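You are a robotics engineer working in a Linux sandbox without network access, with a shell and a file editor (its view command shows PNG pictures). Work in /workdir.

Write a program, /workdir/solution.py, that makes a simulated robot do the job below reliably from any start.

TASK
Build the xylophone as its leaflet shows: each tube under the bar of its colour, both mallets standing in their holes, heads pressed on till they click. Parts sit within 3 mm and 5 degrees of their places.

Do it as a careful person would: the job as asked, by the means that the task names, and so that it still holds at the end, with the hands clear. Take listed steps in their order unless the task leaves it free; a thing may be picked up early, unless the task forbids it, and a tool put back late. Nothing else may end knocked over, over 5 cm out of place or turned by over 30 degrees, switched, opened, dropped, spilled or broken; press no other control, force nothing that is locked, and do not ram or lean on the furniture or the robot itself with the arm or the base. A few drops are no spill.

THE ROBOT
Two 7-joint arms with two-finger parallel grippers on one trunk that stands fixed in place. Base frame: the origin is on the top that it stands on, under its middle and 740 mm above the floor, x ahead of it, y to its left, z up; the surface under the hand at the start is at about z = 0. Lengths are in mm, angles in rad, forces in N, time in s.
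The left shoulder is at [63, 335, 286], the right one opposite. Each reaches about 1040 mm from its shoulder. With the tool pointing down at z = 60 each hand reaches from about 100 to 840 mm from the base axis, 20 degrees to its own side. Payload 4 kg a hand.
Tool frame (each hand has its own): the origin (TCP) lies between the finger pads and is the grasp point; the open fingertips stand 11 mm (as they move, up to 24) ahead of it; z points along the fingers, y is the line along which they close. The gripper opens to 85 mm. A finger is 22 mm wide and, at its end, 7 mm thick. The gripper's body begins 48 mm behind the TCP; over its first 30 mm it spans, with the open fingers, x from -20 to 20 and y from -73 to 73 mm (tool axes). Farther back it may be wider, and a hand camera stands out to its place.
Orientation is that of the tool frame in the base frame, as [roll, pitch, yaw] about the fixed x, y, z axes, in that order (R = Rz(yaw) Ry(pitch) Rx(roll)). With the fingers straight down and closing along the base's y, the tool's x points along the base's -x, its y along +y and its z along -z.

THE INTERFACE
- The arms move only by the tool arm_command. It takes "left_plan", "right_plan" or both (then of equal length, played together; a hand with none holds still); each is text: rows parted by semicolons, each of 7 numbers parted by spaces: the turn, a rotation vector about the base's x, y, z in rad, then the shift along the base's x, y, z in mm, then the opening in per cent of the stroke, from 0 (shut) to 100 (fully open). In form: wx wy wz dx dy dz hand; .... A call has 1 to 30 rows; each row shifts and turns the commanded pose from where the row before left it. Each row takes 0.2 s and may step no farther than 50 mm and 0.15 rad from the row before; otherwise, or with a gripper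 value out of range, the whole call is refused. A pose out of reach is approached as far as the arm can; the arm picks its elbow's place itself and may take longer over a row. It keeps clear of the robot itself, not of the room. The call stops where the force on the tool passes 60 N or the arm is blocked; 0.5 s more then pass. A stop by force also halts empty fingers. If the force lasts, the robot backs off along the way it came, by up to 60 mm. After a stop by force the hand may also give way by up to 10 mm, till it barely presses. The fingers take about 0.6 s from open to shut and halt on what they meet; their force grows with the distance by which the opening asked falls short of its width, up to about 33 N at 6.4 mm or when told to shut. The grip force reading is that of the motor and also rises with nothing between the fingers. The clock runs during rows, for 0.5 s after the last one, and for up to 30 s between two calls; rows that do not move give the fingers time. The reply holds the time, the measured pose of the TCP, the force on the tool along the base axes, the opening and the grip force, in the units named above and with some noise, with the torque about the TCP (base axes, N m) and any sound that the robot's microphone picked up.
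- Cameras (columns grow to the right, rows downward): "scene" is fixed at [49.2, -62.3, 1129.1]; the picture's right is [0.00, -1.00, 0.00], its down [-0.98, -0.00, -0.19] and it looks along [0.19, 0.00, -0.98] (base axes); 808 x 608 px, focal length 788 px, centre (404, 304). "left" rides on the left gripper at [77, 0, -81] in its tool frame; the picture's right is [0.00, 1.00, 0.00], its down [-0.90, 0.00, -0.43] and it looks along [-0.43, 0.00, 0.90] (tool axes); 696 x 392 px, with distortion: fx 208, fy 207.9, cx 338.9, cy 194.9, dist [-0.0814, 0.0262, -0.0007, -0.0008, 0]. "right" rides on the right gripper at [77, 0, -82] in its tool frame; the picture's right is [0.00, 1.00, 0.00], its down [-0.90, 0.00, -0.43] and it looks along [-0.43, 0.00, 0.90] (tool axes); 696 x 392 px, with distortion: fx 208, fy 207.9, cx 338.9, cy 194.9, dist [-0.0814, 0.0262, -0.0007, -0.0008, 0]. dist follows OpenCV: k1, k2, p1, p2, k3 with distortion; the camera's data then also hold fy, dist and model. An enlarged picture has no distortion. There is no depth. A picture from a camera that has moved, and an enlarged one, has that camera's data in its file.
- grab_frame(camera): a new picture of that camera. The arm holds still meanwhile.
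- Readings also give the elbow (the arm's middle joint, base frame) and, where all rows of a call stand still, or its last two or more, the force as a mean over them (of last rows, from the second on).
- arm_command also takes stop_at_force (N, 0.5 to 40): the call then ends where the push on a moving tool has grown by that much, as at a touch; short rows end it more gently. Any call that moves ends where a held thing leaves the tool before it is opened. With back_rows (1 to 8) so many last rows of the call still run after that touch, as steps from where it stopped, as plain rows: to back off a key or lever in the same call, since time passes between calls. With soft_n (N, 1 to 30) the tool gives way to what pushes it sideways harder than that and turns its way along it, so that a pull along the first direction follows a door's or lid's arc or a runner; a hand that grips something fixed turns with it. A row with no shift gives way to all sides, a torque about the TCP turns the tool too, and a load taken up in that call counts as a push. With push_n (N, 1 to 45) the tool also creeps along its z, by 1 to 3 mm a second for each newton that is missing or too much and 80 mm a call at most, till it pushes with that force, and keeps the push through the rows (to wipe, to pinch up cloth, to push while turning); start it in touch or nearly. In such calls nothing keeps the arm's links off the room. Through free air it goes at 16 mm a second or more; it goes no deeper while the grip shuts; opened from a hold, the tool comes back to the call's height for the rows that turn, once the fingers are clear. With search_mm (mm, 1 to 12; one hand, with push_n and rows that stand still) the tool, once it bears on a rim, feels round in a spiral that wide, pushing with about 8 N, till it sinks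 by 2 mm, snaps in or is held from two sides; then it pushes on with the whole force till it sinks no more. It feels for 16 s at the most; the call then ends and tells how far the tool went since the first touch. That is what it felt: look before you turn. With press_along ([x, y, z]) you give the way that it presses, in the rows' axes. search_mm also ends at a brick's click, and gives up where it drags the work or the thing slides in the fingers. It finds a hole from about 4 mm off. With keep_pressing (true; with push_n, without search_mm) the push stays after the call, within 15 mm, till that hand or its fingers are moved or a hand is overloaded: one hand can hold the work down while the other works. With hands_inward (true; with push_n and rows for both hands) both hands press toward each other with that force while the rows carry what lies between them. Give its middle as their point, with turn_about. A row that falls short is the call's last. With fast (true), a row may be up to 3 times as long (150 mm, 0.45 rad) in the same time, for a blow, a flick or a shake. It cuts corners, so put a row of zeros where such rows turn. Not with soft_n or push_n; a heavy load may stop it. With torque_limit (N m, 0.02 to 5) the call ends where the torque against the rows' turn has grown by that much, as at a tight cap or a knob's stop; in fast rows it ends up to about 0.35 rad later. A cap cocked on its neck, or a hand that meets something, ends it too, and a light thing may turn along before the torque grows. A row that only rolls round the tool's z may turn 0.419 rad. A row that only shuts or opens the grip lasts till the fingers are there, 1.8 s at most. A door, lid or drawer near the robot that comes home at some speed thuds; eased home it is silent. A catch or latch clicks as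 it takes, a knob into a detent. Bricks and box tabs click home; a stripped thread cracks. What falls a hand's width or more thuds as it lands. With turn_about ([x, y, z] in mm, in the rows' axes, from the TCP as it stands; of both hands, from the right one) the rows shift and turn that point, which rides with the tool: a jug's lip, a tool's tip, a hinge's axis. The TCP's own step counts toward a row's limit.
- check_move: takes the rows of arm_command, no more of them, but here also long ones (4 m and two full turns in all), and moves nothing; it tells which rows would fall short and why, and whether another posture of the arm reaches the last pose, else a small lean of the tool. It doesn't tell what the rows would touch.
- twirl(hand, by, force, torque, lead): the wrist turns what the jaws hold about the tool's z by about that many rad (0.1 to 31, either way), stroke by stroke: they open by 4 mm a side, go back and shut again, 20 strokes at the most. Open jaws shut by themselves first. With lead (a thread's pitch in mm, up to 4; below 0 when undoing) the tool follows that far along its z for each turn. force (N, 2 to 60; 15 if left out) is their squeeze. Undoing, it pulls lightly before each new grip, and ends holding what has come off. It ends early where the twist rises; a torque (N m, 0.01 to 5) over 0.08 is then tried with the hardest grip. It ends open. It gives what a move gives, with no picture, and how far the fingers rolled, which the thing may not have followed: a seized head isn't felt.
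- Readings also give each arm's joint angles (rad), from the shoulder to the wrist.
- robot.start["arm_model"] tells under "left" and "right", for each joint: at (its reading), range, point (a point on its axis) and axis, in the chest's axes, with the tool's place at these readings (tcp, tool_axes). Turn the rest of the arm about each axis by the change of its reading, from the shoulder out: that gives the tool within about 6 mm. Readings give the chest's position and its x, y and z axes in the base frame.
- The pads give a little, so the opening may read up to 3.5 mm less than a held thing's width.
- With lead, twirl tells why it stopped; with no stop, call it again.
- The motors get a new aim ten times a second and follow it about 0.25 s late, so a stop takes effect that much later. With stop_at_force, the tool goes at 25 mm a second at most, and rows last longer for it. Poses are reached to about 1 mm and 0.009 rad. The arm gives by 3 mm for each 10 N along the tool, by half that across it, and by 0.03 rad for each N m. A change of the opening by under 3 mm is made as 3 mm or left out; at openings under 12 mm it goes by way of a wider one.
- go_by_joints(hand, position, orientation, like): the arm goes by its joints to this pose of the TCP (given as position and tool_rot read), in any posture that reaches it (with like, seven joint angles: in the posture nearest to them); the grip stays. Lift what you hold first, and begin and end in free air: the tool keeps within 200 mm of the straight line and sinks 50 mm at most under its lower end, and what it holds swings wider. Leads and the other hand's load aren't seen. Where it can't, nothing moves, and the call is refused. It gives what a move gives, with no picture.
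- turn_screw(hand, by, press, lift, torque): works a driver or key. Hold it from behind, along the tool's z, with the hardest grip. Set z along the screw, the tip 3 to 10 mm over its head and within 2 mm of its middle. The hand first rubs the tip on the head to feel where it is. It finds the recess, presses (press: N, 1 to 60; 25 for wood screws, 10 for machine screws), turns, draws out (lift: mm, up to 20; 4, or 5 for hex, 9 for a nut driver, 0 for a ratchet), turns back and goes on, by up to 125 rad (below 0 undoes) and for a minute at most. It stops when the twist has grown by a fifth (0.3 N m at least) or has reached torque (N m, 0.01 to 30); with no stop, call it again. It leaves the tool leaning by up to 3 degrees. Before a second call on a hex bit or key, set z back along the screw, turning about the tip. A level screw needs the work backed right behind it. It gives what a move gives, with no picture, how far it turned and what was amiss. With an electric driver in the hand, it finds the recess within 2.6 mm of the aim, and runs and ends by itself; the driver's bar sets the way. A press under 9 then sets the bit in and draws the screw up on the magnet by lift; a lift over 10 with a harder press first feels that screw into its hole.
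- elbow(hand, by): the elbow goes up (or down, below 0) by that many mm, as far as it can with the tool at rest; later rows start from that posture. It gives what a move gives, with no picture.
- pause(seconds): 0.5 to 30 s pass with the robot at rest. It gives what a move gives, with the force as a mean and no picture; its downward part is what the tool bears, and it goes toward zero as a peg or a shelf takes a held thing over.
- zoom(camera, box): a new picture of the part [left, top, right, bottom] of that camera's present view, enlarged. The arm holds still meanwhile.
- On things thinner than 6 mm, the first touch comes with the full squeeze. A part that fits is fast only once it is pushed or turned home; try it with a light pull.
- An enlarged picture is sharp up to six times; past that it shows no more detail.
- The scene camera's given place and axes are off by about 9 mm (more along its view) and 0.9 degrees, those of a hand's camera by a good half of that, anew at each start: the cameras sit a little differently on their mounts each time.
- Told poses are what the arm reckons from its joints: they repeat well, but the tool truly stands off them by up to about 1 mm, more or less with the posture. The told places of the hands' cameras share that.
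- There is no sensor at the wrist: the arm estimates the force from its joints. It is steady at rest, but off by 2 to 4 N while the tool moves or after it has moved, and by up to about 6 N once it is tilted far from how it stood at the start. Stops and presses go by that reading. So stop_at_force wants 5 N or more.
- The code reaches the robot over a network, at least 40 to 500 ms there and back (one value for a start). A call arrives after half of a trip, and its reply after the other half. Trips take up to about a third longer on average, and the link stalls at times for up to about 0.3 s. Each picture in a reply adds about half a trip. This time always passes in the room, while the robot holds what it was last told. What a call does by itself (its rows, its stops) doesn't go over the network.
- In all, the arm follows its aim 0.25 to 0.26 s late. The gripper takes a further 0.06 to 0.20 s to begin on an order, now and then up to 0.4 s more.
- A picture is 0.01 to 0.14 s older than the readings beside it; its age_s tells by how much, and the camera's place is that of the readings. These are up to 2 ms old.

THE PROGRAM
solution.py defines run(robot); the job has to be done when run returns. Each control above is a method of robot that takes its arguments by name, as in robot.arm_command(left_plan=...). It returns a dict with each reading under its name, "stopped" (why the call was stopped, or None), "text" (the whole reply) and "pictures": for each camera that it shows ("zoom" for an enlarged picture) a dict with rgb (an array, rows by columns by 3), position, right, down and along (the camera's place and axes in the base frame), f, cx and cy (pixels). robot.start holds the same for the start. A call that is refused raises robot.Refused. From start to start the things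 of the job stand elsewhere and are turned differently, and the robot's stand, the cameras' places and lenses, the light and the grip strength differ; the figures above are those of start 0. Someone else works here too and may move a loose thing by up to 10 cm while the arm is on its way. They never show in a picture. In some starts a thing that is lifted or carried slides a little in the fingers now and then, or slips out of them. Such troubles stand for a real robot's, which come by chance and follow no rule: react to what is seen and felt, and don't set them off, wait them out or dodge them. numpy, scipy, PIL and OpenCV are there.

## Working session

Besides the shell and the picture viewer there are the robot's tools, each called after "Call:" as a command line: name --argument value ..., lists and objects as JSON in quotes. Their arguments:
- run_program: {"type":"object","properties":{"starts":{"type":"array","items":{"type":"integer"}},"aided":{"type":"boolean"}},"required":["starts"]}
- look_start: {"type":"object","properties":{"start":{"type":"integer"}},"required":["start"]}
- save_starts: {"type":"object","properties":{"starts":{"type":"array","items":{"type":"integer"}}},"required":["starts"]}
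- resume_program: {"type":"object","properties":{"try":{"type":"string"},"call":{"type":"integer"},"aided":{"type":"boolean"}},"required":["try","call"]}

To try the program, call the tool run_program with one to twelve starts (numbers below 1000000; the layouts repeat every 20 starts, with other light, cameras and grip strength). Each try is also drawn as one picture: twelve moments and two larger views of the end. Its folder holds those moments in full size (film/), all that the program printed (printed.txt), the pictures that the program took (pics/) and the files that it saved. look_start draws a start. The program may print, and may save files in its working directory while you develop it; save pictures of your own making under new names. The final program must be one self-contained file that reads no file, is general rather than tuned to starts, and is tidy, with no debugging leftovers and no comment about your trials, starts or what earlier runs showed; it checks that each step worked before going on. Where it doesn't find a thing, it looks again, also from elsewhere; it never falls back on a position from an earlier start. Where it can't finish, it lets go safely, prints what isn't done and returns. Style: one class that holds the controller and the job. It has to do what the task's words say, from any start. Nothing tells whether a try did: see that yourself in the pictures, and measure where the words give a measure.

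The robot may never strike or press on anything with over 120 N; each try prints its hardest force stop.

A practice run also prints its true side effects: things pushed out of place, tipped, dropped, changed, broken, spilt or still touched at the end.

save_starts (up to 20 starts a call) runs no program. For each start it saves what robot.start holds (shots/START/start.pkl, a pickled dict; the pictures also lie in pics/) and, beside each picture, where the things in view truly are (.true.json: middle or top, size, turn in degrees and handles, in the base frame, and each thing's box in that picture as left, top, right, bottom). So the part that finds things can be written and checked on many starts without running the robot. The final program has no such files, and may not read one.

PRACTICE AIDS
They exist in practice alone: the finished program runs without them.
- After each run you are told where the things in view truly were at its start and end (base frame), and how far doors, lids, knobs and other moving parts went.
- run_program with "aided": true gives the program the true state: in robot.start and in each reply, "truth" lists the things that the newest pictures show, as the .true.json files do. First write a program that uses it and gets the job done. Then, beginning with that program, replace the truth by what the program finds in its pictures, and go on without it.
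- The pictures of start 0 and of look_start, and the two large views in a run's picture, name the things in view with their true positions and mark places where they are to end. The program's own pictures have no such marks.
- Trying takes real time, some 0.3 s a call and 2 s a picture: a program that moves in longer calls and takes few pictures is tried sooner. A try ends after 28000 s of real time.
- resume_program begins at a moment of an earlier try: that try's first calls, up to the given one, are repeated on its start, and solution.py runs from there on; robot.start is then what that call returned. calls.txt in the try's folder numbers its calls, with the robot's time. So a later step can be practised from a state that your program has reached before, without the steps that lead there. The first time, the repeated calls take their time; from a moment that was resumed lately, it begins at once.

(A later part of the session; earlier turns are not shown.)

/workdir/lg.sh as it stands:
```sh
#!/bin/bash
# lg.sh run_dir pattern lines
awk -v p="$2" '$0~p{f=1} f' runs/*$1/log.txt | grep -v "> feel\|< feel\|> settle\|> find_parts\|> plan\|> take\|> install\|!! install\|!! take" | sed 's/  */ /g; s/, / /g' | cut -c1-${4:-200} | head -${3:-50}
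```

```bash
cd /workdir; ./lg.sh 019_start220 "> insert first head" 70 230
```

```text
 665.0 > insert first head
 665.0 > travel <410.7 -225.0 289.5|45 0>
 665.0 #384 arm r 20 [410.6 -225.3 289.4] F [-1.6 0.7 0.6] gap 24.9 q -0.4 0.3 -0.8 1.7 0.2 1.3 0.3 
 670.2 TRUE mallet head [410.0 -226.0 268.0] 30.0 1
 670.2 fit measure_grip head view107 at [ 409.4 -225. 255.7] d [ 0.001 0.001 -0. ] [-0.4 0.4 0. ] agree 0.58 0.58
 670.2 fit measure_grip head view107 at [ 409.6 -224.8 256.5] d [0.002 0.001 0. ] [-0.2 0.6 0.8] agree 0.59 0.54
 670.2 fit measure_grip head view107 at [ 409.9 -224.6 257. ] d [0.001 0.001 0. ] [-2. -1.3 1.3] agree 0.59 0.52
 670.2 fit measure_grip head view107 at [ 409.3 -225.1 256. ] d [ 0.003 0. -0. ] [1.6 2.5 0.3] agree 0.58 0.56
 670.2 fit follow_stick stick view107 at [ 410.6 -225.2 31. ] d [-0.003 -0.005 0. ] [ 0.1 -0.1 0. ] agree 0.93 0.61
 670.2 #386 arm r 3 [410.6 -224.8 264.7] F [-1.0 0.0 2.0] gap 24.9 q -0.4 0.3 -0.8 1.8 0.2 1.2 0.3 
 672.2 TRUE mallet head [410.0 -225.0 243.0] 30.0 1
 672.2 fit measure_grip head view108 at [ 409.7 -224.5 231. ] d [0.001 0.001 0. ] [ 0. -0. 0.] agree 0.58 0.56
 672.2 fit measure_grip head view108 at [ 409.9 -224.3 231.7] d [-0. -0.001 -0. ] [0.2 0.2 0.8] agree 0.62 0.52
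 672.2 fit measure_grip head view108 at [ 410.2 -224.1 232.1] d [-0.001 -0. 0. ] [-1.6 -1.7 1.2] agree 0.62 0.52
 672.2 fit measure_grip head view108 at [ 409.7 -224.5 231.2] d [ 0. -0.001 -0. ] [2.1 2.1 0.3] agree 0.59 0.54
 672.2 fit follow_stick stick view108 at [ 410.6 -225.2 31. ] d [-0. 0.001 0. ] [-0. -0. 0.] agree 0.92 0.61
 672.2 > enter first head <410.5 -224.7 234.5|45 0> 0
 672.2 #388 arm r 3 [410.3 -224.7 238.5] F [-1.5 -0.6 2.4] gap 24.9 q -0.3 0.3 -0.8 1.8 0.3 1.1 0.2 
 674.1 #389 arm r 6 {'stop_at_force': 8.0} [411.5 -224.4 229.4] F [-1.4 0.1 5.5] gap 24.9 q -0.3 0.3 -0.8 1.9 0.3 1.1 0.2 
 676.1 < enter True
 676.1 > press <411.0 -225.3 221.0|45 0>
 676.1 #390 arm r 2 [411.3 -225.6 229.8] F [-1.4 0.8 4.3] gap 24.9 q -0.3 0.3 -0.8 1.9 0.3 1.1 0.2 
 677.3 #391 arm r 9 {'stop_at_force': 12} [412.1 -225.1 224.2] F [-0.4 1.1 1.7] gap 24.9 q -0.3 0.3 -0.8 1.9 0.3 1.1 0.2 heard: snap | stopped in row 7 (right hand): 
 677.3 keys {'stopped': "stopped in row 7 (right hand): the force on the tool changed by as much as was asked; the commanded pose now lies on the row's line as far along as the tool got" 'clock': 679.5 'heard': 'snap' 'stopped in 
 679.5 #392 arm r 13 {'stop_at_force': 22} [411.5 -224.6 212.2] F [0.0 0.0 5.7] gap 24.4 q -0.3 0.3 -0.8 1.9 0.3 1.0 0.2 stopped in row 13 (right hand): 
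 683.2 < press False
 683.2 #393 arm r 5 [409.9 -225.5 241.9] F [-0.8 -0.6 1.2] gap 24.4 q -0.3 0.3 -0.8 1.8 0.2 1.1 0.2 
 685.0 #394 arm r 3 [409.5 -225.1 264.3] F [-1.5 0.0 1.2] gap 24.4 q -0.4 0.3 -0.8 1.8 0.2 1.2 0.3 
 686.4 TRUE mallet stick [409.0 -226.0 168.0] 119.0 0
 686.4 TRUE mallet head [409.0 -226.0 251.0] 37.0 1
 686.4 fit measure_grip head view109 at [ 408.3 -225.4 230.4] d [ 0. 0. -0.] [-0. 0. -0.] agree 0.11 0.52
 686.4 fit measure_grip head view109 at [ 408.7 -224.9 230.4] d [-0.001 -0. -0. ] [ 0.4 0.5 -0. ] agree 0.16 0.60
 686.4 fit measure_grip head view109 at [ 410.1 -223.2 230. ] d [-0.001 -0. 0. ] [-0.4 0.2 -0.4] agree 0.10 0.60
 686.4 fit measure_grip head view109 at [ 405.3 -228.2 232.1] d [ 0.001 -0.001 -0. ] [-0.9 -0.6 1.7] agree 0.40 0.32
 686.4 !! insert RuntimeError('the first head is not seen between the fingers')
 686.4 > set_aside first head [<448.4 -340.2 0.0|0 57>,<348.4 -340.2 0.0|0 57>,<248.4 -340.2 0.0|0 57>,<248.4 -400.2 0.0|0 57>,<448.4 -520.2 0.0|0 57>,<248.4 -460.2 0.0|0 57>,<348.4 -520.2 0.0|0 57>,<248.4 -520.2 0.0|0 57>,<448.4 
 686.4 > travel <249.0 180.0 78.5|75 0>
 686.4 #397 arm r 16 [247.7 180.5 78.6] F [0.3 0.2 2.6] gap 24.4 q 0.9 0.9 -0.7 1.4 0.6 1.0 -0.4 
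 691.5 #398 arm r 11 {'stop_at_force': 8.0} [248.7 179.5 30.3] F [-1.3 0.3 2.2] gap 24.4 q 0.9 1.0 -0.7 1.5 0.7 0.9 -0.4 
 694.5 > let_go 37.00
 694.5 #399 arm r 1 [248.7 179.2 30.3] F [-0.7 -0.3 1.7] gap 37.2 q 0.9 1.0 -0.7 1.5 0.7 0.9 -0.4 
 695.6 #400 arm r 4 [248.6 179.4 55.2] F [-0.1 -0.4 -0.2] gap 37.2 q 0.9 0.9 -0.7 1.5 0.7 1.0 -0.4 
 697.2 #401 arm r 4 [248.5 179.5 125.0] F [-1.2 -1.4 0.5] gap 37.2 q 0.8 0.8 -0.7 1.4 0.6 1.1 -0.3 
 698.8 > choose [first head,second head]
 698.8 < plan {hand=right take={tool=<488.9 -481.0 33.1|-15 0> width=25.00 gap=45.00 room=0.00 cost=0.00} leave={tool=<346.5 -225.2 220.6|15 0> goal=<346.5 -225.2 187.5|0 57> drop=0 cost=0.00} cost=0.00}
 698.8 < choose second head
 698.8 < plan {hand=right take={tool=<488.9 -481.0 33.1|-15 0> width=25.00 gap=45.00 room=0.00 cost=0.00} leave={tool=<346.5 -225.2 220.6|15 0> goal=<346.5 -225.2 187.5|0 57> drop=0 cost=0.00} cost=0.00}
 698.8 > travel <488.9 -481.0 153.1|-15 0>
 698.8 #403 arm r 24 [489.7 -481.5 152.7] F [-1.0 1.6 1.7] gap 85.1 q -0.6 0.5 -0.4 1.7 0.2 0.9 -0.1 
 705.1 TRUE red-dot bar [379.0 -5.0 100.0] -91.0 0
 705.1 TRUE orange-dot bar [379.0 -47.0 100.0] -91.0 0
 705.1 TRUE mallet stick [228.0 98.0 9.0] 165.0 88
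 705.1 TRUE mallet stick [347.0 -224.0 116.0] 153.0 0
 705.1 TRUE mallet head [251.0 179.0 13.0] 153.0 86
 705.1 < find_parts [second head]
 705.1 #405 arm r 6 [490.0 -479.5 63.4] F [0.0 0.8 0.9] gap 45.1 q -0.6 0.7 -0.3 1.8 0.3 0.7 -0.2 
 707.6 fit confirm head view111 at [ 489.5 -479.8 0.2] d [-0. 0. 0.] [0.3 0.2 0.2] agree 0.86 1.00
 707.6 #407 arm r 8 {'stop_at_force': 8.0} [489.5 -479.4 32.7] F [0.4 1.1 2.8] gap 45.1 q -0.5 0.7 -0.3 1.8 0.3 0.6 -0.2 
 710.5 fit confirm head view112 at [ 489.6 -479.8 0.4] d [-0. -0. -0.001] [0.2 0.1 0.4] agree 0.81 1.00
 710.5 #409 arm r 1 [489.5 -479.5 33.1] F [0.4 0.7 2.8] gap 24.9 q -0.5 0.7 -0.3 1.8 0.3 0.6 -0.2 
 712.4 #410 arm r 4 [489.4 -479.7 73.3] F [-0.2 0.2 0.5] gap 24.9 q -0.6 0.7 -0.3 1.8 0.3 0.7 -0.2 
 714.0 < take {hand=right take={tool=<489.1 -480.0 33.1|-15 0> width=25.00 gap=45.00 room=0.00 cost=0.00} leave={tool=<346.5 -225.2 220.6|15 0> goal=<346.5 -225.2 187.5|0 57> drop=0 cost=0.00} cost=0.00}
 714.0 > insert second head
 714.0 > travel <346.3 -225.2 289.1|15 0>
 714.0 #412 arm r 14 [346.4 -225.8 289.4] F [-0.7 0.3 0.4] gap 24.9 q -0.3 0.1 -0.7 1.9 0.0 1.2 -0.1 
 718.0 TRUE mallet head [346.0 -226.0 268.0] -6.0 0
 718.0 fit measure_grip head view113 at [ 346.3 -225.3 256.2] d [0. 0. 0.] [-0.1 0.4 0. ] agree 0.51 0.52
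 718.0 fit measure_grip head view113 at [ 346.4 -225.2 256.8] d [ 0.001 -0.001 -0. ] [0. 0.4 0.7] agree 0.52 0.49
 718.0 fit measure_grip head view113 at [ 346.9 -225.2 257.5] d [0.002 0. 0. ] [-2.4 -0.3 1.3] agree 0.53 0.46
 718.0 fit measure_grip head view113 at [ 346.1 -225.3 256.4] d [ 0.002 -0.001 -0. ] [2.6 1.1 0.2] agree 0.50 0.50
```

```bash
cd /workdir; diff old/src_017/f_job.py src/f_job.py | head -230
```

```text
14c14
< PRESSES = (12, 17, 22, 27, 32, 38)
---
> PRESSES = (12, 17, 22, 27)
32c32
<         self.frame_moved = self.clicked = False
---
>         self.frame_moved = self.clicked = self.reviewed = False
285,286c285
<             placed = max(found, key=lambda item: item[0])[1]
<             part.pose, part.last_seen = on_table(part.model, placed), middle_of(part.model, placed)
---
>             part.pose = on_table(part.model, max(found, key=lambda item: item[0])[1])
400,401c399,401
<         placed = fit(views, part.model, seat, (0.02, 0.02, 0.005, 0.4, 0.4, 4), 4, heights,
<                      pose(apply(seat, (0, 0, part.depth / 2))))
---
>         standing = part.base or part
>         placed = fit(views, part.model, seat, (0.02, 0.02, 0.005, 0.4, 0.4, 4), 8 if part.base else 4,
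>                      heights, pose(apply(self.seat(standing), (0, 0, standing.depth / 2))))
403,405c403,406
<         if score > 0.55 and share > 0.3 and not part.base:
<             part.seated = abs(placed[2, 3] - seat[2, 3]) < 3
<             part.pose = seat if part.seated else placed if len(views) > 1 else None
---
>         if score > (0.4 if part.base else 0.55) and share > 0.2:
>             part.seated = abs(placed[2, 3] - seat[2, 3]) < 3.5
>             if part.seated or len(views) > 1:
>                 part.pose = seat if part.seated and not part.base else placed
407a409,417
>     def review(self):
>         """Look the finished work over; a part that is not seen in its seat counts as lost."""
>         _, views = next(self.searches(self.frame[:3, 3] + PIN_TOP * UP))
>         for part in chain(*self.steps[1:]):
>             known, part.seated = part.pose, False
>             if not any(self.sits(part, [view]) for view in views):
>                 part.pose, part.last_seen = None, middle_of(part.model, known)
>         self.reviewed = not self.due()
> 
417c427
<         model, near = part.model, part.last_seen
---
>         model, near = part.model, middle_of(part.model, part.pose)
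500,502c510,512
<         """How to draw a bar that lies flat to where the fingers have room, or None."""
<         flat = abs(part.pose[2, 2]) > 0.98 and part.pose[2, 3] < 16
<         if part.model.kind != "bar" or not flat or self.ease(part) < AWKWARD:
---
>         """How to draw a bar that lies on the table to where the fingers have room, or None."""
>         top = np.vstack(placed_solids(part.model, part.pose))[:, 2].max()
>         if part.model.kind != "bar" or top > part.model.width + 3 or self.ease(part) < AWKWARD:
509c519
<         presses = [downward(middle + BAR_THICKNESS / 2 * UP, yaw + side * 90 * DEG, pitch * DEG)
---
>         presses = [downward((*middle[:2], top), yaw + side * 90 * DEG, pitch * DEG)
593c603
<         placed = fit([view], part.model, part.pose, (loose, loose, 0.03, 3, 3, 0.05 + 40 * loose), 4, heights,
---
>         placed = fit([view], part.model, part.pose, (loose, loose, 0.03, 3, 3, 1), 4, heights,
597c607
<             part.pose = on_table(part.model, placed)
---
>             part.pose, part.last_seen = on_table(part.model, placed), middle_of(part.model, placed)
659,662c669,677
<         for tilt in (0, 0.12, -0.12, 0.25, -0.25):
<             slid = axes @ pose(turn=(0, tilt, 0)) @ inverse(axes) @ guess
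<             found.append((fit([view], model, slid, (0.01, 0.06, 0.01, 2, 0.7, 2), 8, axes=axes),
<                           0.4 * abs(tilt) + (0.08 if model.kind in ("tube", "head") else -0.02)))
---
>         if model.kind == "head":
>             slides, spread = [(shift, 0) for shift in (0, 3, -3)], (0.01, 0.01, 0.01, 2, 0.7, 2)
>         else:
>             slides = [(0, tilt) for tilt in (0, 0.12, -0.12, 0.25, -0.25)]
>             spread = (0.01, 0.06, 0.01, 2, 0.7, 2)
>         for shift, tilt in slides:
>             slid = axes @ pose((shift, 0, 0), (0, tilt, 0)) @ inverse(axes) @ guess
>             doubt = 0.4 * abs(tilt) + 0.02 * abs(shift) + (0.08 if model.kind in ("tube", "head") else -0.02)
>             found.append((fit([view], model, slid, spread, 4 if shift else 8, axes=axes), doubt))
732c747
<         """Push the held head down its stick, harder each time until it clicks, and stand it upright."""
---
>         """Push the held head down its stick, harder each time; False if it does not go home."""
735a751
>         self.clicked = False
738,740c754,755
<             self.feel(upright(24), stride=2, force=force)
<             if self.clicked:
<                 self.feel(upright(24), stride=2, force=max(force, PRESSES[2]))
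---
>             self.feel(upright(force + 6), stride=2, force=force)
>             if self.clicked or self.tool()[2, 3] < home[2, 3] - 5:
741a757,760
>         if self.clicked:
>             self.feel(upright(24), stride=2, force=max(force, PRESSES[2]))
>         if abs(self.tool()[2, 3] - home[2, 3]) > (5 if self.clicked else 2):
>             return False
743c762
<         return self.clicked
---
>         return True
751,757c770,771
<             seat = self.seat(head)
<             view = self.photo(circle(70, middle_of(head.model, seat)))
<             placed = fit([view], head.model, seat, (0.02, 0.02, 1e-4, 0.3, 0.3, 0.3), 8, None,
<                          pose(apply(self.seat(head.base), (0, 0, HOLE_DEPTH / 2))))
<             if agreement(view, head.model, placed)[0] < 0.4:
<                 raise RuntimeError("the mallet is not seen standing")
<             lean = (placed - seat)[:3, 3] * (1, 1, 0)
---
>             self.check_seat(head)
>             lean = (head.pose - self.seat(head))[:3, 3] * (1, 1, 0)
776d789
<         self.clicked = False
781c794,795
<             if self.enter(part, pose(along * np.cross(across, UP) + aside * across) @ mouth, leave.drop):
---
>             offset = pose(along * np.cross(across, UP) + aside * across)
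>             if self.enter(part, offset @ mouth, leave.drop) and (not part.base or self.press(home)):
787d800
<         part.last_seen = self.seat(part)[:3, 3]
789,793d801
<             if not self.press(home) and self.tool()[2, 3] > home[2, 3] + 2:
<                 self.let_go(part.model.width + 12)
<                 part.pose = raised(self.seat(part), part.depth / 2)
<                 raise RuntimeError(f"the {part.name} does not click")
<             part.pose, part.seated = self.seat(part), True
795,797c803,809
<             return
<         self.let_go(part.model.width + 6)
<         part.pose = self.seat(part)
---
>         else:
>             self.let_go(part.model.width + 6)
>             self.check_seat(part)
> 
>     def check_seat(self, part):
>         """Look at a part that has just been let go in its seat."""
>         part.pose, part.last_seen = self.seat(part), self.seat(part)[:3, 3]
801c813
<         part.pose = None
---
>         part.pose, part.seated = None, False
857a870,871
>         elif not waiting:
>             self.review()
893c907
<         while ready and self.due() and all(part.setbacks < SETBACKS for part in self.parts):
---
>         while ready and not self.reviewed and all(part.setbacks < SETBACKS for part in self.parts):
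```

```bash
cd /workdir; for r in 220 222 223 224 225 226 227 228 229; do echo "== $r"; awk '/> press/{f=1} f{print} /< press/{f=0}' runs/019_start$r/log.txt | grep -v keys | sed 's/  */ /g; s/, / /g; s/ q [-0-9. ]* / /' | cut -c1-150; done
```

```text
== 220
 676.1 > press <411.0 -225.3 221.0|45 0>
 676.1 #390 arm r 2 [411.3 -225.6 229.8] F [-1.4 0.8 4.3] gap 24.9 
 677.3 #391 arm r 9 {'stop_at_force': 12} [412.1 -225.1 224.2] F [-0.4 1.1 1.7] gap 24.9 heard: snap | stopped in row 7 (right hand): 
 679.5 #392 arm r 13 {'stop_at_force': 22} [411.5 -224.6 212.2] F [0.0 0.0 5.7] gap 24.4 stopped in row 13 (right hand): 
 683.2 < press False
 723.9 > press <346.4 -225.7 220.6|15 0>
 723.9 #418 arm r 2 [346.5 -226.1 229.5] F [-1.3 0.8 3.0] gap 24.9 
 725.0 #419 arm r 9 {'stop_at_force': 12} [347.4 -226.0 223.9] F [-0.4 -0.6 1.6] gap 24.9 stopped in row 7 (right hand): 
 727.1 #420 arm r 12 {'stop_at_force': 17} [346.9 -225.4 219.8] F [-1.8 0.2 0.8] gap 24.9 heard: snap | stopped in row 8 (right hand): 
 729.5 #421 arm r 13 {'stop_at_force': 22} [348.6 -225.4 204.6] F [-1.2 -0.3 19.2] gap 24.4 
 732.9 < press False
== 222
 640.7 > press <347.8 -122.7 219.2|29 11>
 640.7 #357 arm r 2 [347.7 -122.3 227.1] F [0.4 1.3 0.4] gap 24.8 
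 641.9 #358 arm r 9 {'stop_at_force': 12} [348.0 -122.2 224.5] F [-0.2 0.2 0.6] gap 24.8 stopped in row 5 (right hand): 
 643.7 #359 arm r 12 {'stop_at_force': 17} [348.8 -122.5 220.4] F [1.1 1.3 1.7] gap 24.8 heard: snap | stopped in row 8 (right hand): 
 646.2 #360 arm r 13 {'stop_at_force': 22} [348.8 -121.4 220.1] F [-1.3 1.5 1.6] gap 24.8 stopped in row 8 (right hand): 
 648.6 #361 arm r 2 [346.9 -124.1 220.3] F [-0.7 1.0 1.3] gap 24.8 
 649.8 #362 arm r 2 [346.8 -124.1 220.4] F [-0.7 0.9 1.3] gap 24.8 
 651.0 #363 arm r 2 [347.7 -123.5 220.6] F [-1.0 1.3 1.2] gap 24.8 
 652.2 #364 arm r 2 [347.7 -123.5 220.7] F [-0.7 -0.8 0.5] gap 24.8 
 653.4 < press True
 681.0 > press <408.6 -124.8 220.3|29 0>
 681.0 #385 arm r 2 [408.3 -125.1 229.1] F [0.2 0.9 0.7] gap 24.4 
 682.2 #386 arm r 10 {'stop_at_force': 12} [409.4 -124.9 224.5] F [0.7 -0.1 0.9] gap 24.4 stopped in row 8 (right hand): 
 684.5 #387 arm r 12 {'stop_at_force': 17} [409.1 -123.7 220.4] F [0.5 -0.3 0.2] gap 24.4 heard: snap | stopped in row 9 (right hand): 
 687.1 #388 arm r 13 {'stop_at_force': 22} [410.9 -123.0 220.4] F [0.1 1.0 2.9] gap 24.4 stopped in row 9 (right hand): 
 689.8 #389 arm r 2 [408.2 -125.0 220.4] F [0.3 0.4 0.3] gap 24.4 
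 691.0 < press True
== 223
 480.2 > press <359.5 -524.8 220.3|-30 0>
 480.2 #334 arm r 2 [359.7 -524.7 229.0] F [-0.1 -1.0 5.6] gap 24.7 
 481.2 #335 arm r 9 {'stop_at_force': 12} [359.9 -525.0 223.7] F [0.7 -1.5 0.6] gap 24.7 heard: snap | stopped in row 7 (right hand): 
 483.2 #336 arm r 13 {'stop_at_force': 22} [361.9 -527.0 220.3] F [-0.6 -0.8 3.2] gap 24.7 stopped in row 10 (right hand): 
 485.7 #337 arm r 2 [359.8 -525.0 220.5] F [-0.2 -2.0 2.1] gap 24.7 
 486.6 < press True
 508.2 > press <296.1 -524.7 220.1|-15 0>
 508.2 #358 arm r 2 [295.6 -524.8 229.5] F [-2.1 -2.5 3.2] gap 24.7 
 509.1 #359 arm r 9 {'stop_at_force': 12} [296.4 -525.3 224.6] F [0.2 -1.9 1.6] gap 24.7 stopped in row 6 (right hand): 
 510.9 #360 arm r 12 {'stop_at_force': 17} [296.7 -525.3 220.4] F [1.5 -0.2 2.7] gap 24.7 heard: snap | stopped in row 8 (right hand): 
 513.0 #361 arm r 13 {'stop_at_force': 22} [298.5 -526.7 220.1] F [0.1 -1.6 2.3] gap 24.7 stopped in row 7 (right hand): 
 515.0 #362 arm r 2 [296.4 -524.2 220.3] F [0.6 -1.5 0.4] gap 24.7 
 516.0 < press True
== 224
 580.8 > press <361.0 -72.8 218.7|44 12>
 580.8 #342 arm r 2 [361.0 -72.8 227.8] F [1.1 0.6 2.9] gap 24.9 
 581.9 #343 arm r 9 {'stop_at_force': 12} [361.3 -71.9 222.8] F [0.3 -0.4 -1.6] gap 24.9 heard: snap | stopped in row 7 (right hand): 
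 584.1 #344 arm r 13 {'stop_at_force': 22} [361.7 -73.1 219.6] F [0.7 -0.9 1.5] gap 24.9 stopped in row 9 (right hand): 
 586.7 #345 arm r 2 [360.2 -72.6 219.8] F [1.4 -0.7 -0.8] gap 24.9 
 587.8 #346 arm r 2 [360.1 -72.5 219.8] F [1.4 -0.7 -0.9] gap 24.9 
 589.0 #347 arm r 2 [360.1 -72.5 219.8] F [1.3 -0.7 -0.9] gap 24.9 
 590.2 #348 arm r 2 [360.8 -73.4 219.8] F [0.7 0.0 -0.8] gap 24.9 
 591.3 < press True
 631.2 > press <295.3 -73.9 220.2|-59 0>
 631.2 #372 arm l 2 [295.6 -73.8 229.3] F [1.7 1.2 2.1] gap 24.3 
 632.4 #373 arm l 9 {'stop_at_force': 12} [295.1 -74.6 224.7] F [1.4 0.1 2.3] gap 24.3 stopped in row 7 (left hand): 
 634.7 #374 arm l 12 {'stop_at_force': 17} [296.0 -74.6 220.4] F [-0.2 -0.5 2.9] gap 24.3 heard: snap | stopped in row 10 (left hand): 
 637.3 #375 arm l 13 {'stop_at_force': 22} [295.0 -73.7 219.0] F [0.8 0.3 1.7] gap 24.3 stopped in row 10 (left hand): 
 640.0 #376 arm l 2 [295.1 -74.3 220.0] F [1.1 0.0 1.0] gap 24.3 
 641.2 < press True
== 225
 574.6 > press <409.9 -124.5 220.9|135 0>
 574.6 #362 arm r 2 [409.5 -124.7 229.4] F [1.2 0.8 1.1] gap 24.9 
 575.6 #363 arm r 10 {'stop_at_force': 12} [410.1 -124.0 224.9] F [1.5 1.7 -0.3] gap 24.9 stopped in row 7 (right hand): 
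 577.6 #364 arm r 12 {'stop_at_force': 17} [410.7 -123.7 220.7] F [-0.4 0.1 2.0] gap 24.9 heard: snap | stopped in row 9 (right hand): 
 580.0 #365 arm r 13 {'stop_at_force': 22} [410.7 -124.2 206.7] F [0.6 -0.2 18.9] gap 24.4 
 583.2 < press False
 590.8 > press <411.9 -126.4 223.6|135 0>
 590.8 #372 arm r 2 [411.7 -126.8 230.0] F [1.2 1.7 1.3] gap 24.4 
 591.8 #373 arm r 10 {'stop_at_force': 12} [411.6 -126.9 212.4] F [1.2 0.4 1.0] gap 24.4 
 594.4 < press False
 600.6 > press <411.9 -126.4 223.6|135 0>
 600.6 #379 arm r 2 [411.8 -125.9 230.2] F [0.7 1.1 0.1] gap 24.4 
 601.7 #380 arm r 9 {'stop_at_force': 12} [412.2 -126.4 212.3] F [1.4 -0.6 1.0] gap 24.4 
 604.1 < press False
1094.8 > press <352.1 -127.6 218.2|31 25>
1094.8 #684 arm r 2 [351.9 -127.9 227.3] F [1.0 0.8 5.2] gap 24.9 stops so far: 2 the hardest at 60 N
1095.8 #685 arm r 9 {'stop_at_force': 12} [352.4 -127.7 218.8] F [0.8 0.6 3.9] gap 24.9 heard: snap | stops so far: 2 the hardest at 60 N | stopped in
1098.1 #686 arm r 13 {'stop_at_force': 22} [352.6 -127.1 218.6] F [1.2 0.7 4.6] gap 24.9 stops so far: 2 the hardest at 60 N | stopped in row 7 (right
1100.2 #687 arm r 2 [351.6 -127.8 218.8] F [2.9 1.6 2.1] gap 24.9 stops so far: 2 the hardest at 60 N
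1101.2 < press True
== 226
 668.3 > press <410.2 -224.8 220.6|15 0>
 668.3 #411 arm r 2 [410.1 -225.2 229.7] F [1.4 -0.3 0.5] gap 24.8 
 669.4 #412 arm r 9 {'stop_at_force': 12} [410.6 -224.6 224.3] F [1.0 -0.6 0.0] gap 24.8 heard: snap | stopped in row 8 (right hand): 
 671.6 #413 arm r 13 {'stop_at_force': 22} [413.4 -223.7 220.6] F [-1.5 -0.9 3.1] gap 24.8 stopped in row 11 (right hand): 
 674.4 #414 arm r 2 [409.7 -225.4 220.6] F [0.4 0.2 0.8] gap 24.8 
 675.4 #415 arm r 2 [410.7 -224.4 220.7] F [0.6 0.0 1.2] gap 24.8 
 676.5 < press True
 701.9 > press <346.8 -224.6 220.7|15 0>
 701.9 #436 arm r 2 [346.6 -224.7 229.3] F [0.8 0.8 2.9] gap 24.8 
 702.9 #437 arm r 10 {'stop_at_force': 12} [347.8 -224.9 224.5] F [0.8 -0.2 0.4] gap 24.8 heard: snap | stopped in row 7 (right hand): 
 705.1 #438 arm r 13 {'stop_at_force': 22} [350.0 -223.5 220.9] F [-1.3 1.5 3.3] gap 24.8 stopped in row 10 (right hand): 
 707.8 #439 arm r 2 [346.2 -225.1 221.1] F [0.9 -0.4 0.3] gap 24.8 
 708.8 #440 arm r 2 [346.3 -225.0 221.1] F [0.8 -0.4 0.0] gap 24.8 
 709.9 #441 arm r 2 [346.2 -224.9 221.1] F [1.6 0.0 -1.3] gap 24.8 
 711.0 < press True
== 227
 712.4 > press <367.7 -171.9 218.6|29 24>
 712.4 #392 arm r 2 [367.5 -172.0 227.5] F [0.2 2.0 0.9] gap 24.8 
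 713.6 #393 arm r 9 {'stop_at_force': 12} [368.5 -171.1 222.3] F [-1.6 0.8 0.0] gap 24.8 stopped in row 7 (right hand): 
 715.8 #394 arm r 12 {'stop_at_force': 17} [367.7 -172.2 218.8] F [0.1 0.3 1.1] gap 24.8 heard: snap | stopped in row 8 (right hand): 
 718.2 #395 arm r 13 {'stop_at_force': 22} [368.4 -171.4 218.5] F [0.5 0.0 2.2] gap 24.8 stopped in row 7 (right hand): 
 720.5 #396 arm r 2 [366.8 -172.8 218.8] F [-0.4 0.0 0.5] gap 24.8 
 721.7 #397 arm r 2 [367.0 -171.8 219.0] F [-0.7 -0.1 0.1] gap 24.8 
 722.9 #398 arm r 2 [366.9 -171.9 219.0] F [-0.6 0.2 0.0] gap 24.8 
 724.1 #399 arm r 2 [366.9 -171.9 219.0] F [-0.7 0.3 0.0] gap 24.8 
 725.4 < press True
 784.2 > press <302.2 -172.4 218.7|29 24>
 784.2 #429 arm l 2 [302.2 -172.3 227.7] F [0.2 0.2 4.2] gap 24.4 
 785.4 #430 arm l 10 {'stop_at_force': 12} [301.9 -173.5 222.0] F [0.0 1.0 1.9] gap 24.4 heard: snap | stopped in row 10 (left hand): 
 788.2 #431 arm l 13 {'stop_at_force': 22} [302.9 -172.5 219.1] F [-0.6 0.2 2.5] gap 24.4 stopped in row 13 (left hand): 
 791.6 #432 arm l 2 [301.7 -172.0 219.0] F [-0.1 0.5 2.2] gap 24.4 
 792.8 #433 arm l 2 [301.6 -172.0 219.0] F [0.0 0.7 1.8] gap 24.4 
 794.1 #434 arm l 2 [301.9 -171.8 219.0] F [-0.8 0.7 1.4] gap 24.4 
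 795.4 #435 arm l 2 [301.9 -171.9 219.0] F [-0.8 -0.3 1.9] gap 24.4 
 796.7 < press True
== 228
 489.7 > press <359.9 -424.5 220.7|-59 0>
 489.7 #336 arm r 2 [360.1 -424.4 229.8] F [-0.3 -0.5 2.2] gap 24.5 
 490.6 #337 arm r 9 {'stop_at_force': 12} [361.1 -424.4 224.0] F [0.1 0.0 0.8] gap 24.5 heard: snap | stopped in row 7 (right hand): 
 492.6 #338 arm r 13 {'stop_at_force': 22} [362.7 -425.3 220.9] F [-1.1 -0.3 3.6] gap 24.5 stopped in row 10 (right hand): 
 495.2 #339 arm r 2 [360.1 -424.0 221.1] F [0.4 -1.2 1.4] gap 24.5 
 496.1 < press True
 518.8 > press <295.7 -424.9 220.4|-14 0>
 518.8 #360 arm r 2 [295.6 -425.0 229.1] F [-0.2 -0.1 -0.2] gap 24.8 
 519.8 #361 arm r 9 {'stop_at_force': 12} [295.8 -425.0 224.2] F [0.3 0.9 -0.2] gap 24.8 stopped in row 7 (right hand): 
 521.7 #362 arm r 12 {'stop_at_force': 17} [296.6 -425.8 219.8] F [0.0 -0.1 3.3] gap 24.8 heard: snap | stopped in row 8 (right hand): 
 523.8 #363 arm r 13 {'stop_at_force': 22} [297.3 -425.1 205.9] F [-0.2 -1.5 23.6] gap 24.8 
 527.0 < press False
== 229
 613.4 > press <419.6 -220.1 217.1|29 39>
 613.4 #358 arm r 2 [419.7 -219.7 225.4] F [1.5 -0.4 2.9] gap 24.8 
 614.5 #359 arm r 9 {'stop_at_force': 12} [419.8 -219.5 220.4] F [1.2 0.3 -1.2] gap 24.8 heard: snap | stopped in row 7 (right hand): 
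 616.6 #360 arm r 13 {'stop_at_force': 22} [420.6 -219.8 216.9] F [1.5 1.3 0.1] gap 24.8 stopped in row 9 (right hand): 
 619.2 #361 arm r 2 [418.7 -220.0 217.0] F [2.9 0.2 -0.8] gap 24.8 
 620.4 #362 arm r 2 [418.7 -220.0 217.0] F [3.0 0.0 -1.0] gap 24.8 
 621.6 #363 arm r 2 [419.4 -220.8 216.9] F [1.2 0.3 -0.4] gap 24.8 
 622.7 < press True
 649.4 > press <348.8 -224.4 219.1|14 11>
 649.4 #384 arm r 2 [348.5 -224.4 226.8] F [1.1 1.1 0.4] gap 24.8 
 650.6 #385 arm r 9 {'stop_at_force': 12} [349.9 -224.1 224.3] F [1.4 -1.2 -0.6] gap 24.8 stopped in row 5 (right hand): 
 652.3 #386 arm r 12 {'stop_at_force': 17} [349.4 -224.3 220.1] F [1.6 -0.2 0.1] gap 24.8 heard: snap | stopped in row 8 (right hand): 
 654.6 #387 arm r 13 {'stop_at_force': 22} [350.1 -223.7 220.1] F [1.7 -0.2 2.6] gap 24.8 stopped in row 7 (right hand): 
 656.9 #388 arm r 2 [347.2 -224.7 220.2] F [-0.1 0.4 -0.7] gap 24.8 
 658.0 #389 arm r 2 [347.2 -224.7 220.2] F [-0.2 0.3 -1.0] gap 24.8 
 659.1 #390 arm r 2 [348.6 -224.6 220.3] F [0.4 -0.6 -0.6] gap 24.8 
 660.3 < press True
```

```bash
cd /workdir; ./lg.sh 019_start221 "> insert yellow bar" 100 200
```

```text
 440.8 > insert yellow bar
 440.8 > travel <379.0 11.8 194.5|0 0>
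 440.8 #252 arm l 15 [378.2 11.1 194.5] F [-0.6 -0.1 -1.1] gap 28.0 q 0.3 0.6 -0.8 1.6 0.4 1.1 -1.2 
 444.6 TRUE yellow-dot bar [377.0 11.0 174.0] -90.0 0
 444.6 fit measure_grip bar view69 at [378.7 11.2 168.1] d [ 0. -0. -0.003] [-0. -1.1 0. ] agree 0.78 0.71
 444.6 fit measure_grip bar view69 at [377.5 11.2 168. ] d [ 0. -0.007 -0.004] [-1.2 -1.1 -0.1] agree 0.94 0.77
 444.6 fit measure_grip bar view69 at [377.5 11.2 168. ] d [ 0.002 0.111 -0.004] [-2.3 -1.1 -0.2] agree 0.94 0.77
 444.6 fit measure_grip bar view69 at [377.5 11.2 168. ] d [-0.001 -0.125 -0.003] [-0.2 -1.1 -0.3] agree 0.94 0.77
 444.6 fit measure_grip bar view69 at [379.5 11.7 169.3] d [0. 0.137 0.007] [-1.4 -0.6 1. ] agree 0.74 0.73
 444.6 fit measure_grip bar view69 at [377.1 11. 168.7] d [-0. -0.188 0.006] [ 0.5 -1.3 0.2] agree 0.79 0.76
 444.6 fit follow_frame frame view69 at [378.5 -8.9 -0.1] d [ 0. -0. 0.] [-0.1 0.2 -0.1] agree 0.83 0.30
 444.6 #254 arm l 3 [380.3 13.4 157.7] F [2.0 -1.4 -0.9] gap 28.0 q 0.3 0.6 -0.7 1.7 0.5 1.0 -1.2 
 446.3 TRUE yellow-dot bar [379.0 13.0 137.0] -90.0 1
 446.3 fit measure_grip bar view70 at [379.8 13.5 131.5] d [-0. 0. 0.] [-0. 0. 0.] agree 0.92 0.71
 446.3 fit measure_grip bar view70 at [379.6 13.4 131.4] d [-0. 0. 0.] [-0.1 0. -0.1] agree 0.92 0.71
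 446.3 fit measure_grip bar view70 at [379.6 13.4 131.4] d [-0. 0.117 0. ] [-1.2 0. 0. ] agree 0.92 0.71
 446.3 fit measure_grip bar view70 at [379.3 13.5 131.1] d [ 0. -0.115 -0. ] [ 0.6 0. -0.7] agree 0.92 0.77
 446.3 fit measure_grip bar view70 at [379.2 13.5 130.3] d [ 0. 0.226 -0. ] [-2.8 0.1 -1.1] agree 0.76 0.79
 446.3 fit measure_grip bar view70 at [379.3 13.4 132.2] d [-0. -0.179 -0.002] [ 1.7 -0. -0. ] agree 0.75 0.71
 446.3 fit follow_frame frame view70 at [378.7 -8.9 -0.1] d [0. 0. 0.] [ 0.1 0.2 -0.1] agree 0.80 0.31
 446.3 > enter yellow bar <380.6 13.2 139.7|0 0> 6
 446.3 #256 arm l 2 [381.0 13.0 144.0] F [1.7 -0.8 -1.0] gap 28.0 q 0.3 0.6 -0.7 1.7 0.5 1.0 -1.2 
 447.8 #257 arm l 6 {'stop_at_force': 8.0} [380.4 12.2 133.4] F [0.2 -3.5 0.6] gap 28.0 q 0.3 0.7 -0.7 1.7 0.5 1.0 -1.2 
 449.6 #258 arm l 2 {'stop_at_force': 12.0} [380.4 12.0 126.8] F [-0.3 -4.4 0.1] gap 28.0 q 0.3 0.7 -0.7 1.7 0.5 0.9 -1.2 
 450.7 TRUE yellow-dot bar [379.0 12.0 106.0] -90.0 1
 450.7 fit measure_grip bar view71 at [379.4 12.3 100. ] d [ 0.001 -0. -0.001] [-0. 0. -0.] agree 0.87 0.71
 450.7 fit measure_grip bar view71 at [379.4 12.3 99.9] d [ 0. 0.006 -0.001] [-0. 0. -0.2] agree 0.86 0.71
 450.7 fit measure_grip bar view71 at [379.4 12.3 99.8] d [ 0.001 0.121 -0.001] [-1.1 0.1 -0. ] agree 0.87 0.72
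 450.7 fit measure_grip bar view71 at [379.3 12.3 99.7] d [-0. -0.109 -0. ] [ 0.9 0. -0.5] agree 0.87 0.75
 450.7 fit measure_grip bar view71 at [379.8 12.6 99.4] d [0. 0.179 0.004] [-1.9 0.4 -0.5] agree 0.70 0.79
 450.7 fit measure_grip bar view71 at [379. 12.1 100.6] d [-0. -0.181 0.001] [ 1.7 -0.1 -0.1] agree 0.76 0.76
 450.7 < enter True
 450.7 > let_go 34.00
 450.7 #260 arm l 1 [380.8 13.1 126.6] F [0.6 -2.2 0.1] gap 34.0 q 0.3 0.7 -0.7 1.7 0.5 0.9 -1.2 
 452.2 #261 arm l 4 [381.1 13.5 151.6] F [0.5 -0.7 -0.7] gap 34.0 q 0.3 0.6 -0.7 1.7 0.5 1.0 -1.2 
 453.6 #262 arm l 4 [381.0 13.9 221.6] F [0.7 -1.3 0.6] gap 34.0 q 0.3 0.5 -0.8 1.6 0.4 1.2 -1.1 
 455.0 TRUE yellow-dot bar [379.0 11.0 100.0] -90.0 0
 455.0 fit follow_frame frame view72 at [378.4 -9.2 -0.1] d [ 0. -0. 0.] [-0.2 -0.1 -0.1] agree 0.85 0.39
 455.0 > sits yellow bar [view72]
 455.0 fit sits bar view72 at [379.2 11.3 93.9] d [ 0.003 -0.002 0.002] [ 0.6 -0.6 -0.1] agree 0.65 0.93
 455.0 < sits False
 455.0 !! insert RuntimeError('the yellow bar does not sit')
 455.0 > look_for yellow bar
 455.0 #264 arm l 1 [381.0 13.9 221.2] F [0.7 -1.3 0.6] gap 85.2 q 0.3 0.5 -0.8 1.6 0.4 1.2 -1.1 
 456.7 > travel <404.1 -12.8 322.8|-45 0>
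 456.7 #266 arm l 13 [404.5 -13.4 323.2] F [0.4 -1.1 -1.0] gap 85.2 q 0.3 0.6 -1.0 1.2 0.5 1.6 -0.4 
 460.2 > travel <390.7 45.4 322.8|69 0>
 460.2 #269 arm l 21 [390.1 45.3 323.8] F [0.1 -0.8 0.4] gap 85.2 q 0.3 0.4 -0.5 1.4 0.2 1.4 -2.1 
 465.3 > travel <345.6 -0.8 322.8|-159 0>
 465.3 #272 arm l 30 [349.4 5.2 324.4] F [0.6 1.1 -1.0] gap 85.2 q 0.1 0.7 -1.5 1.4 0.7 1.6 0.9 
 472.3 #273 arm l 5 [345.0 0.8 324.2] F [-0.6 -1.8 -0.7] gap 85.2 q 0.1 0.8 -1.6 1.4 0.8 1.7 1.2 
 473.9 > sits yellow bar [view73]
 473.9 fit sits bar view73 at [378.9 12.2 95.4] d [ 0.007 -0.008 0.002] [0.3 0.3 1.4] agree 0.77 0.90
 473.9 < sits False
 473.9 > sits yellow bar [view74]
 473.9 fit sits bar view74 at [378.7 11.8 94.8] d [-0.001 0.002 0.001] [ 0. -0.1 0.8] agree 0.87 0.90
 473.9 < sits True
 473.9 > choose [orange bar,red bar]
 473.9 < plan {hand=left take={tool=<468.5 176.4 26.9|2 0> width=28.00 gap=48.00 room=0.00 cost=0.01} leave={tool=<456.3 53.5 120.9|0 0> goal=<378.8 53.9 94.0|0 57> drop=6 cost=2.25} cost=3.37}
 473.9 < choose orange bar
 473.9 < plan {hand=left take={tool=<468.5 176.4 26.9|2 0> width=28.00 gap=48.00 room=0.00 cost=0.01} leave={tool=<456.3 53.5 120.9|0 0> goal=<378.8 53.9 94.0|0 57> drop=6 cost=2.25} cost=3.37}
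 473.9 > travel <468.5 176.4 146.9|2 0>
 473.9 #276 arm l 24 [468.5 178.5 148.9] F [0.0 -0.4 -0.4] gap 85.2 q -0.1 0.6 -0.7 1.8 0.5 1.0 -0.8 
 481.1 < find_parts []
 481.1 fit confirm bar view76 at [392.3 173.1 -0.4] d [ 0. -0. 0.003] [ 1.2 0.8 -0.4] agree 0.79 1.00
 481.1 #278 arm l 6 [469.6 178.4 58.1] F [1.0 0.1 -0.7] gap 48.4 q -0.1 0.7 -0.6 1.9 0.6 0.7 -1.0 
 483.3 fit confirm bar view77 at [392.8 172.8 0.2] d [-0. 0. -0.004] [ 0.5 -0.3 0.2] agree 0.89 0.69
 483.3 #280 arm l 8 {'stop_at_force': 8.0} [470.3 178.0 27.7] F [0.3 0.3 0.9] gap 48.4 q -0.0 0.8 -0.6 1.9 0.7 0.7 -1.0 
 485.8 fit confirm bar view78 at [392.4 172.1 -0.3] d [-0. 0. -0.] [-0.4 -0.6 -0.3] agree 1.00 0.27
 485.8 #282 arm l 1 [470.4 177.9 28.1] F [0.4 0.2 1.1] gap 28.0 q -0.0 0.8 -0.6 1.9 0.7 0.7 -1.0 
 487.7 #283 arm l 4 [470.1 178.3 68.4] F [0.9 -0.3 -0.8] gap 28.0 q -0.1 0.7 -0.6 1.8 0.6 0.8 -0.9 
 489.1 < take {hand=left take={tool=<469.7 177.4 26.9|3 0> width=28.00 gap=48.00 room=0.00 cost=0.01} leave={tool=<456.3 53.5 120.9|0 0> goal=<378.8 53.9 94.0|0 57> drop=6 cost=2.25} cost=3.37}
 489.1 > insert orange bar
 489.1 > travel <457.0 53.5 196.1|0 0>
 489.1 #285 arm l 9 [457.0 54.1 196.0] F [1.5 -0.8 -1.1] gap 28.0 q 0.1 0.6 -0.8 1.5 0.5 1.2 -1.0 
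 491.7 TRUE orange-dot bar [379.0 54.0 174.0] -90.0 0
 491.7 fit measure_grip bar view79 at [379.7 54.4 168.1] d [-0. -0. 0.006] [-0. -1.4 -0. ] agree 0.70 0.16
 491.7 fit measure_grip bar view79 at [379.4 54.4 167.2] d [-0. -0.011 0.006] [-0.3 -1.4 -1. ] agree 0.71 0.16
 491.7 fit measure_grip bar view79 at [381. 54.5 162.8] d [-0. 0.043 0.007] [-0.5 -1.3 4. ] agree 0.30 0.17
 491.7 fit measure_grip bar view79 at [379.4 54.7 172. ] d [ 0. -0.052 0.003] [ 0.4 -1.1 -5.6] agree 0.62 0.15
 491.7 fit measure_grip bar view79 at [382.7 56.2 152.8] d [ 0.001 0.04 -0.004] [-2. 0.4 3.7] agree 0.18 0.50
 491.7 fit measure_grip bar view79 at [380.4 55.9 188.2] d [-0. 0.004 -0.001] [0.8 0.1 0.4] agree 0.27 0.17
 491.7 fit follow_frame frame view79 at [378.7 -8.8 -0.2] d [ 0. 0. -0.] [ 0.2 0.3 -0.2] agree 0.90 0.08
 491.7 #287 arm l 3 [457.8 55.1 158.6] F [-0.3 -0.3 -1.4] gap 28.0 q 0.2 0.7 -0.7 1.6 0.5 1.1 -1.0 
 493.4 TRUE orange-dot bar [380.0 55.0 137.0] -90.0 1
 493.4 fit measure_grip bar view80 at [380.2 55.9 131. ] d [-0. -0. -0.001] [-0. -0. 0.] agree 0.80 0.16
 493.4 fit measure_grip bar view80 at [380.1 55.9 131.7] d [ 0. 0.011 -0.001] [-0.1 -0. 0.6] agree 0.80 0.16
 493.4 fit measure_grip bar view80 at [380.5 55.8 128.8] d [ 0. 0.078 -0.001] [-1.5 -0. 7.1] agree 0.72 0.23
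 493.4 fit measure_grip bar view80 at [379.9 55.9 135.4] d [-0.001 -0.046 -0.001] [ 0.3 -0.1 -5.1] agree 0.77 0.16
 493.4 fit measure_grip bar view80 at [383.4 56.7 116.7] d [ 0.002 0.05 -0.006] [-1.8 0.9 4.8] agree 0.22 0.50
 493.4 fit measure_grip bar view80 at [381.1 55.7 151.3] d [0. 0.006 0.001] [ 1.1 -0.3 0.5] agree 0.40 0.17
 493.4 fit follow_frame frame view80 at [378.7 -9.1 -0. ] d [0. 0. 0.] [ 0.1 0. -0. ] agree 0.71 0.02
 493.4 > enter orange bar <457.6 54.6 141.4|0 0> 3
 493.4 #289 arm l 2 [457.1 54.9 146.0] F [-0.3 -1.9 0.5] gap 28.0 q 0.2 0.7 -0.7 1.6 0.5 1.0 -1.0 
 494.8 #290 arm l 6 {'stop_at_force': 8.0} [457.2 54.4 133.7] F [-0.1 -1.1 0.5] gap 28.0 q 0.2 0.7 -0.7 1.6 0.5 1.0 -1.0 
 496.6 #291 arm l 2 {'stop_at_force': 12.0} [457.2 54.1 126.2] F [-0.2 -1.9 -0.2] gap 28.0 q 0.2 0.7 -0.7 1.6 0.5 1.0 -1.1 
 497.6 TRUE orange-dot bar [379.0 54.0 104.0] -90.0 0
 497.6 fit measure_grip bar view81 at [379.6 54.4 98.2] d [-0. 0. 0.001] [ 0. -0.1 0. ] agree 0.80 0.16
 497.6 fit measure_grip bar view81 at [379.2 54.5 97.7] d [-0. -0.003 0. ] [-0.4 -0.1 -0.5] agree 0.77 0.16
 497.6 fit measure_grip bar view81 at [380.8 54.6 93.3] d [ 0. 0.051 -0.001] [-0.6 0. 4.4] agree 0.43 0.17
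```

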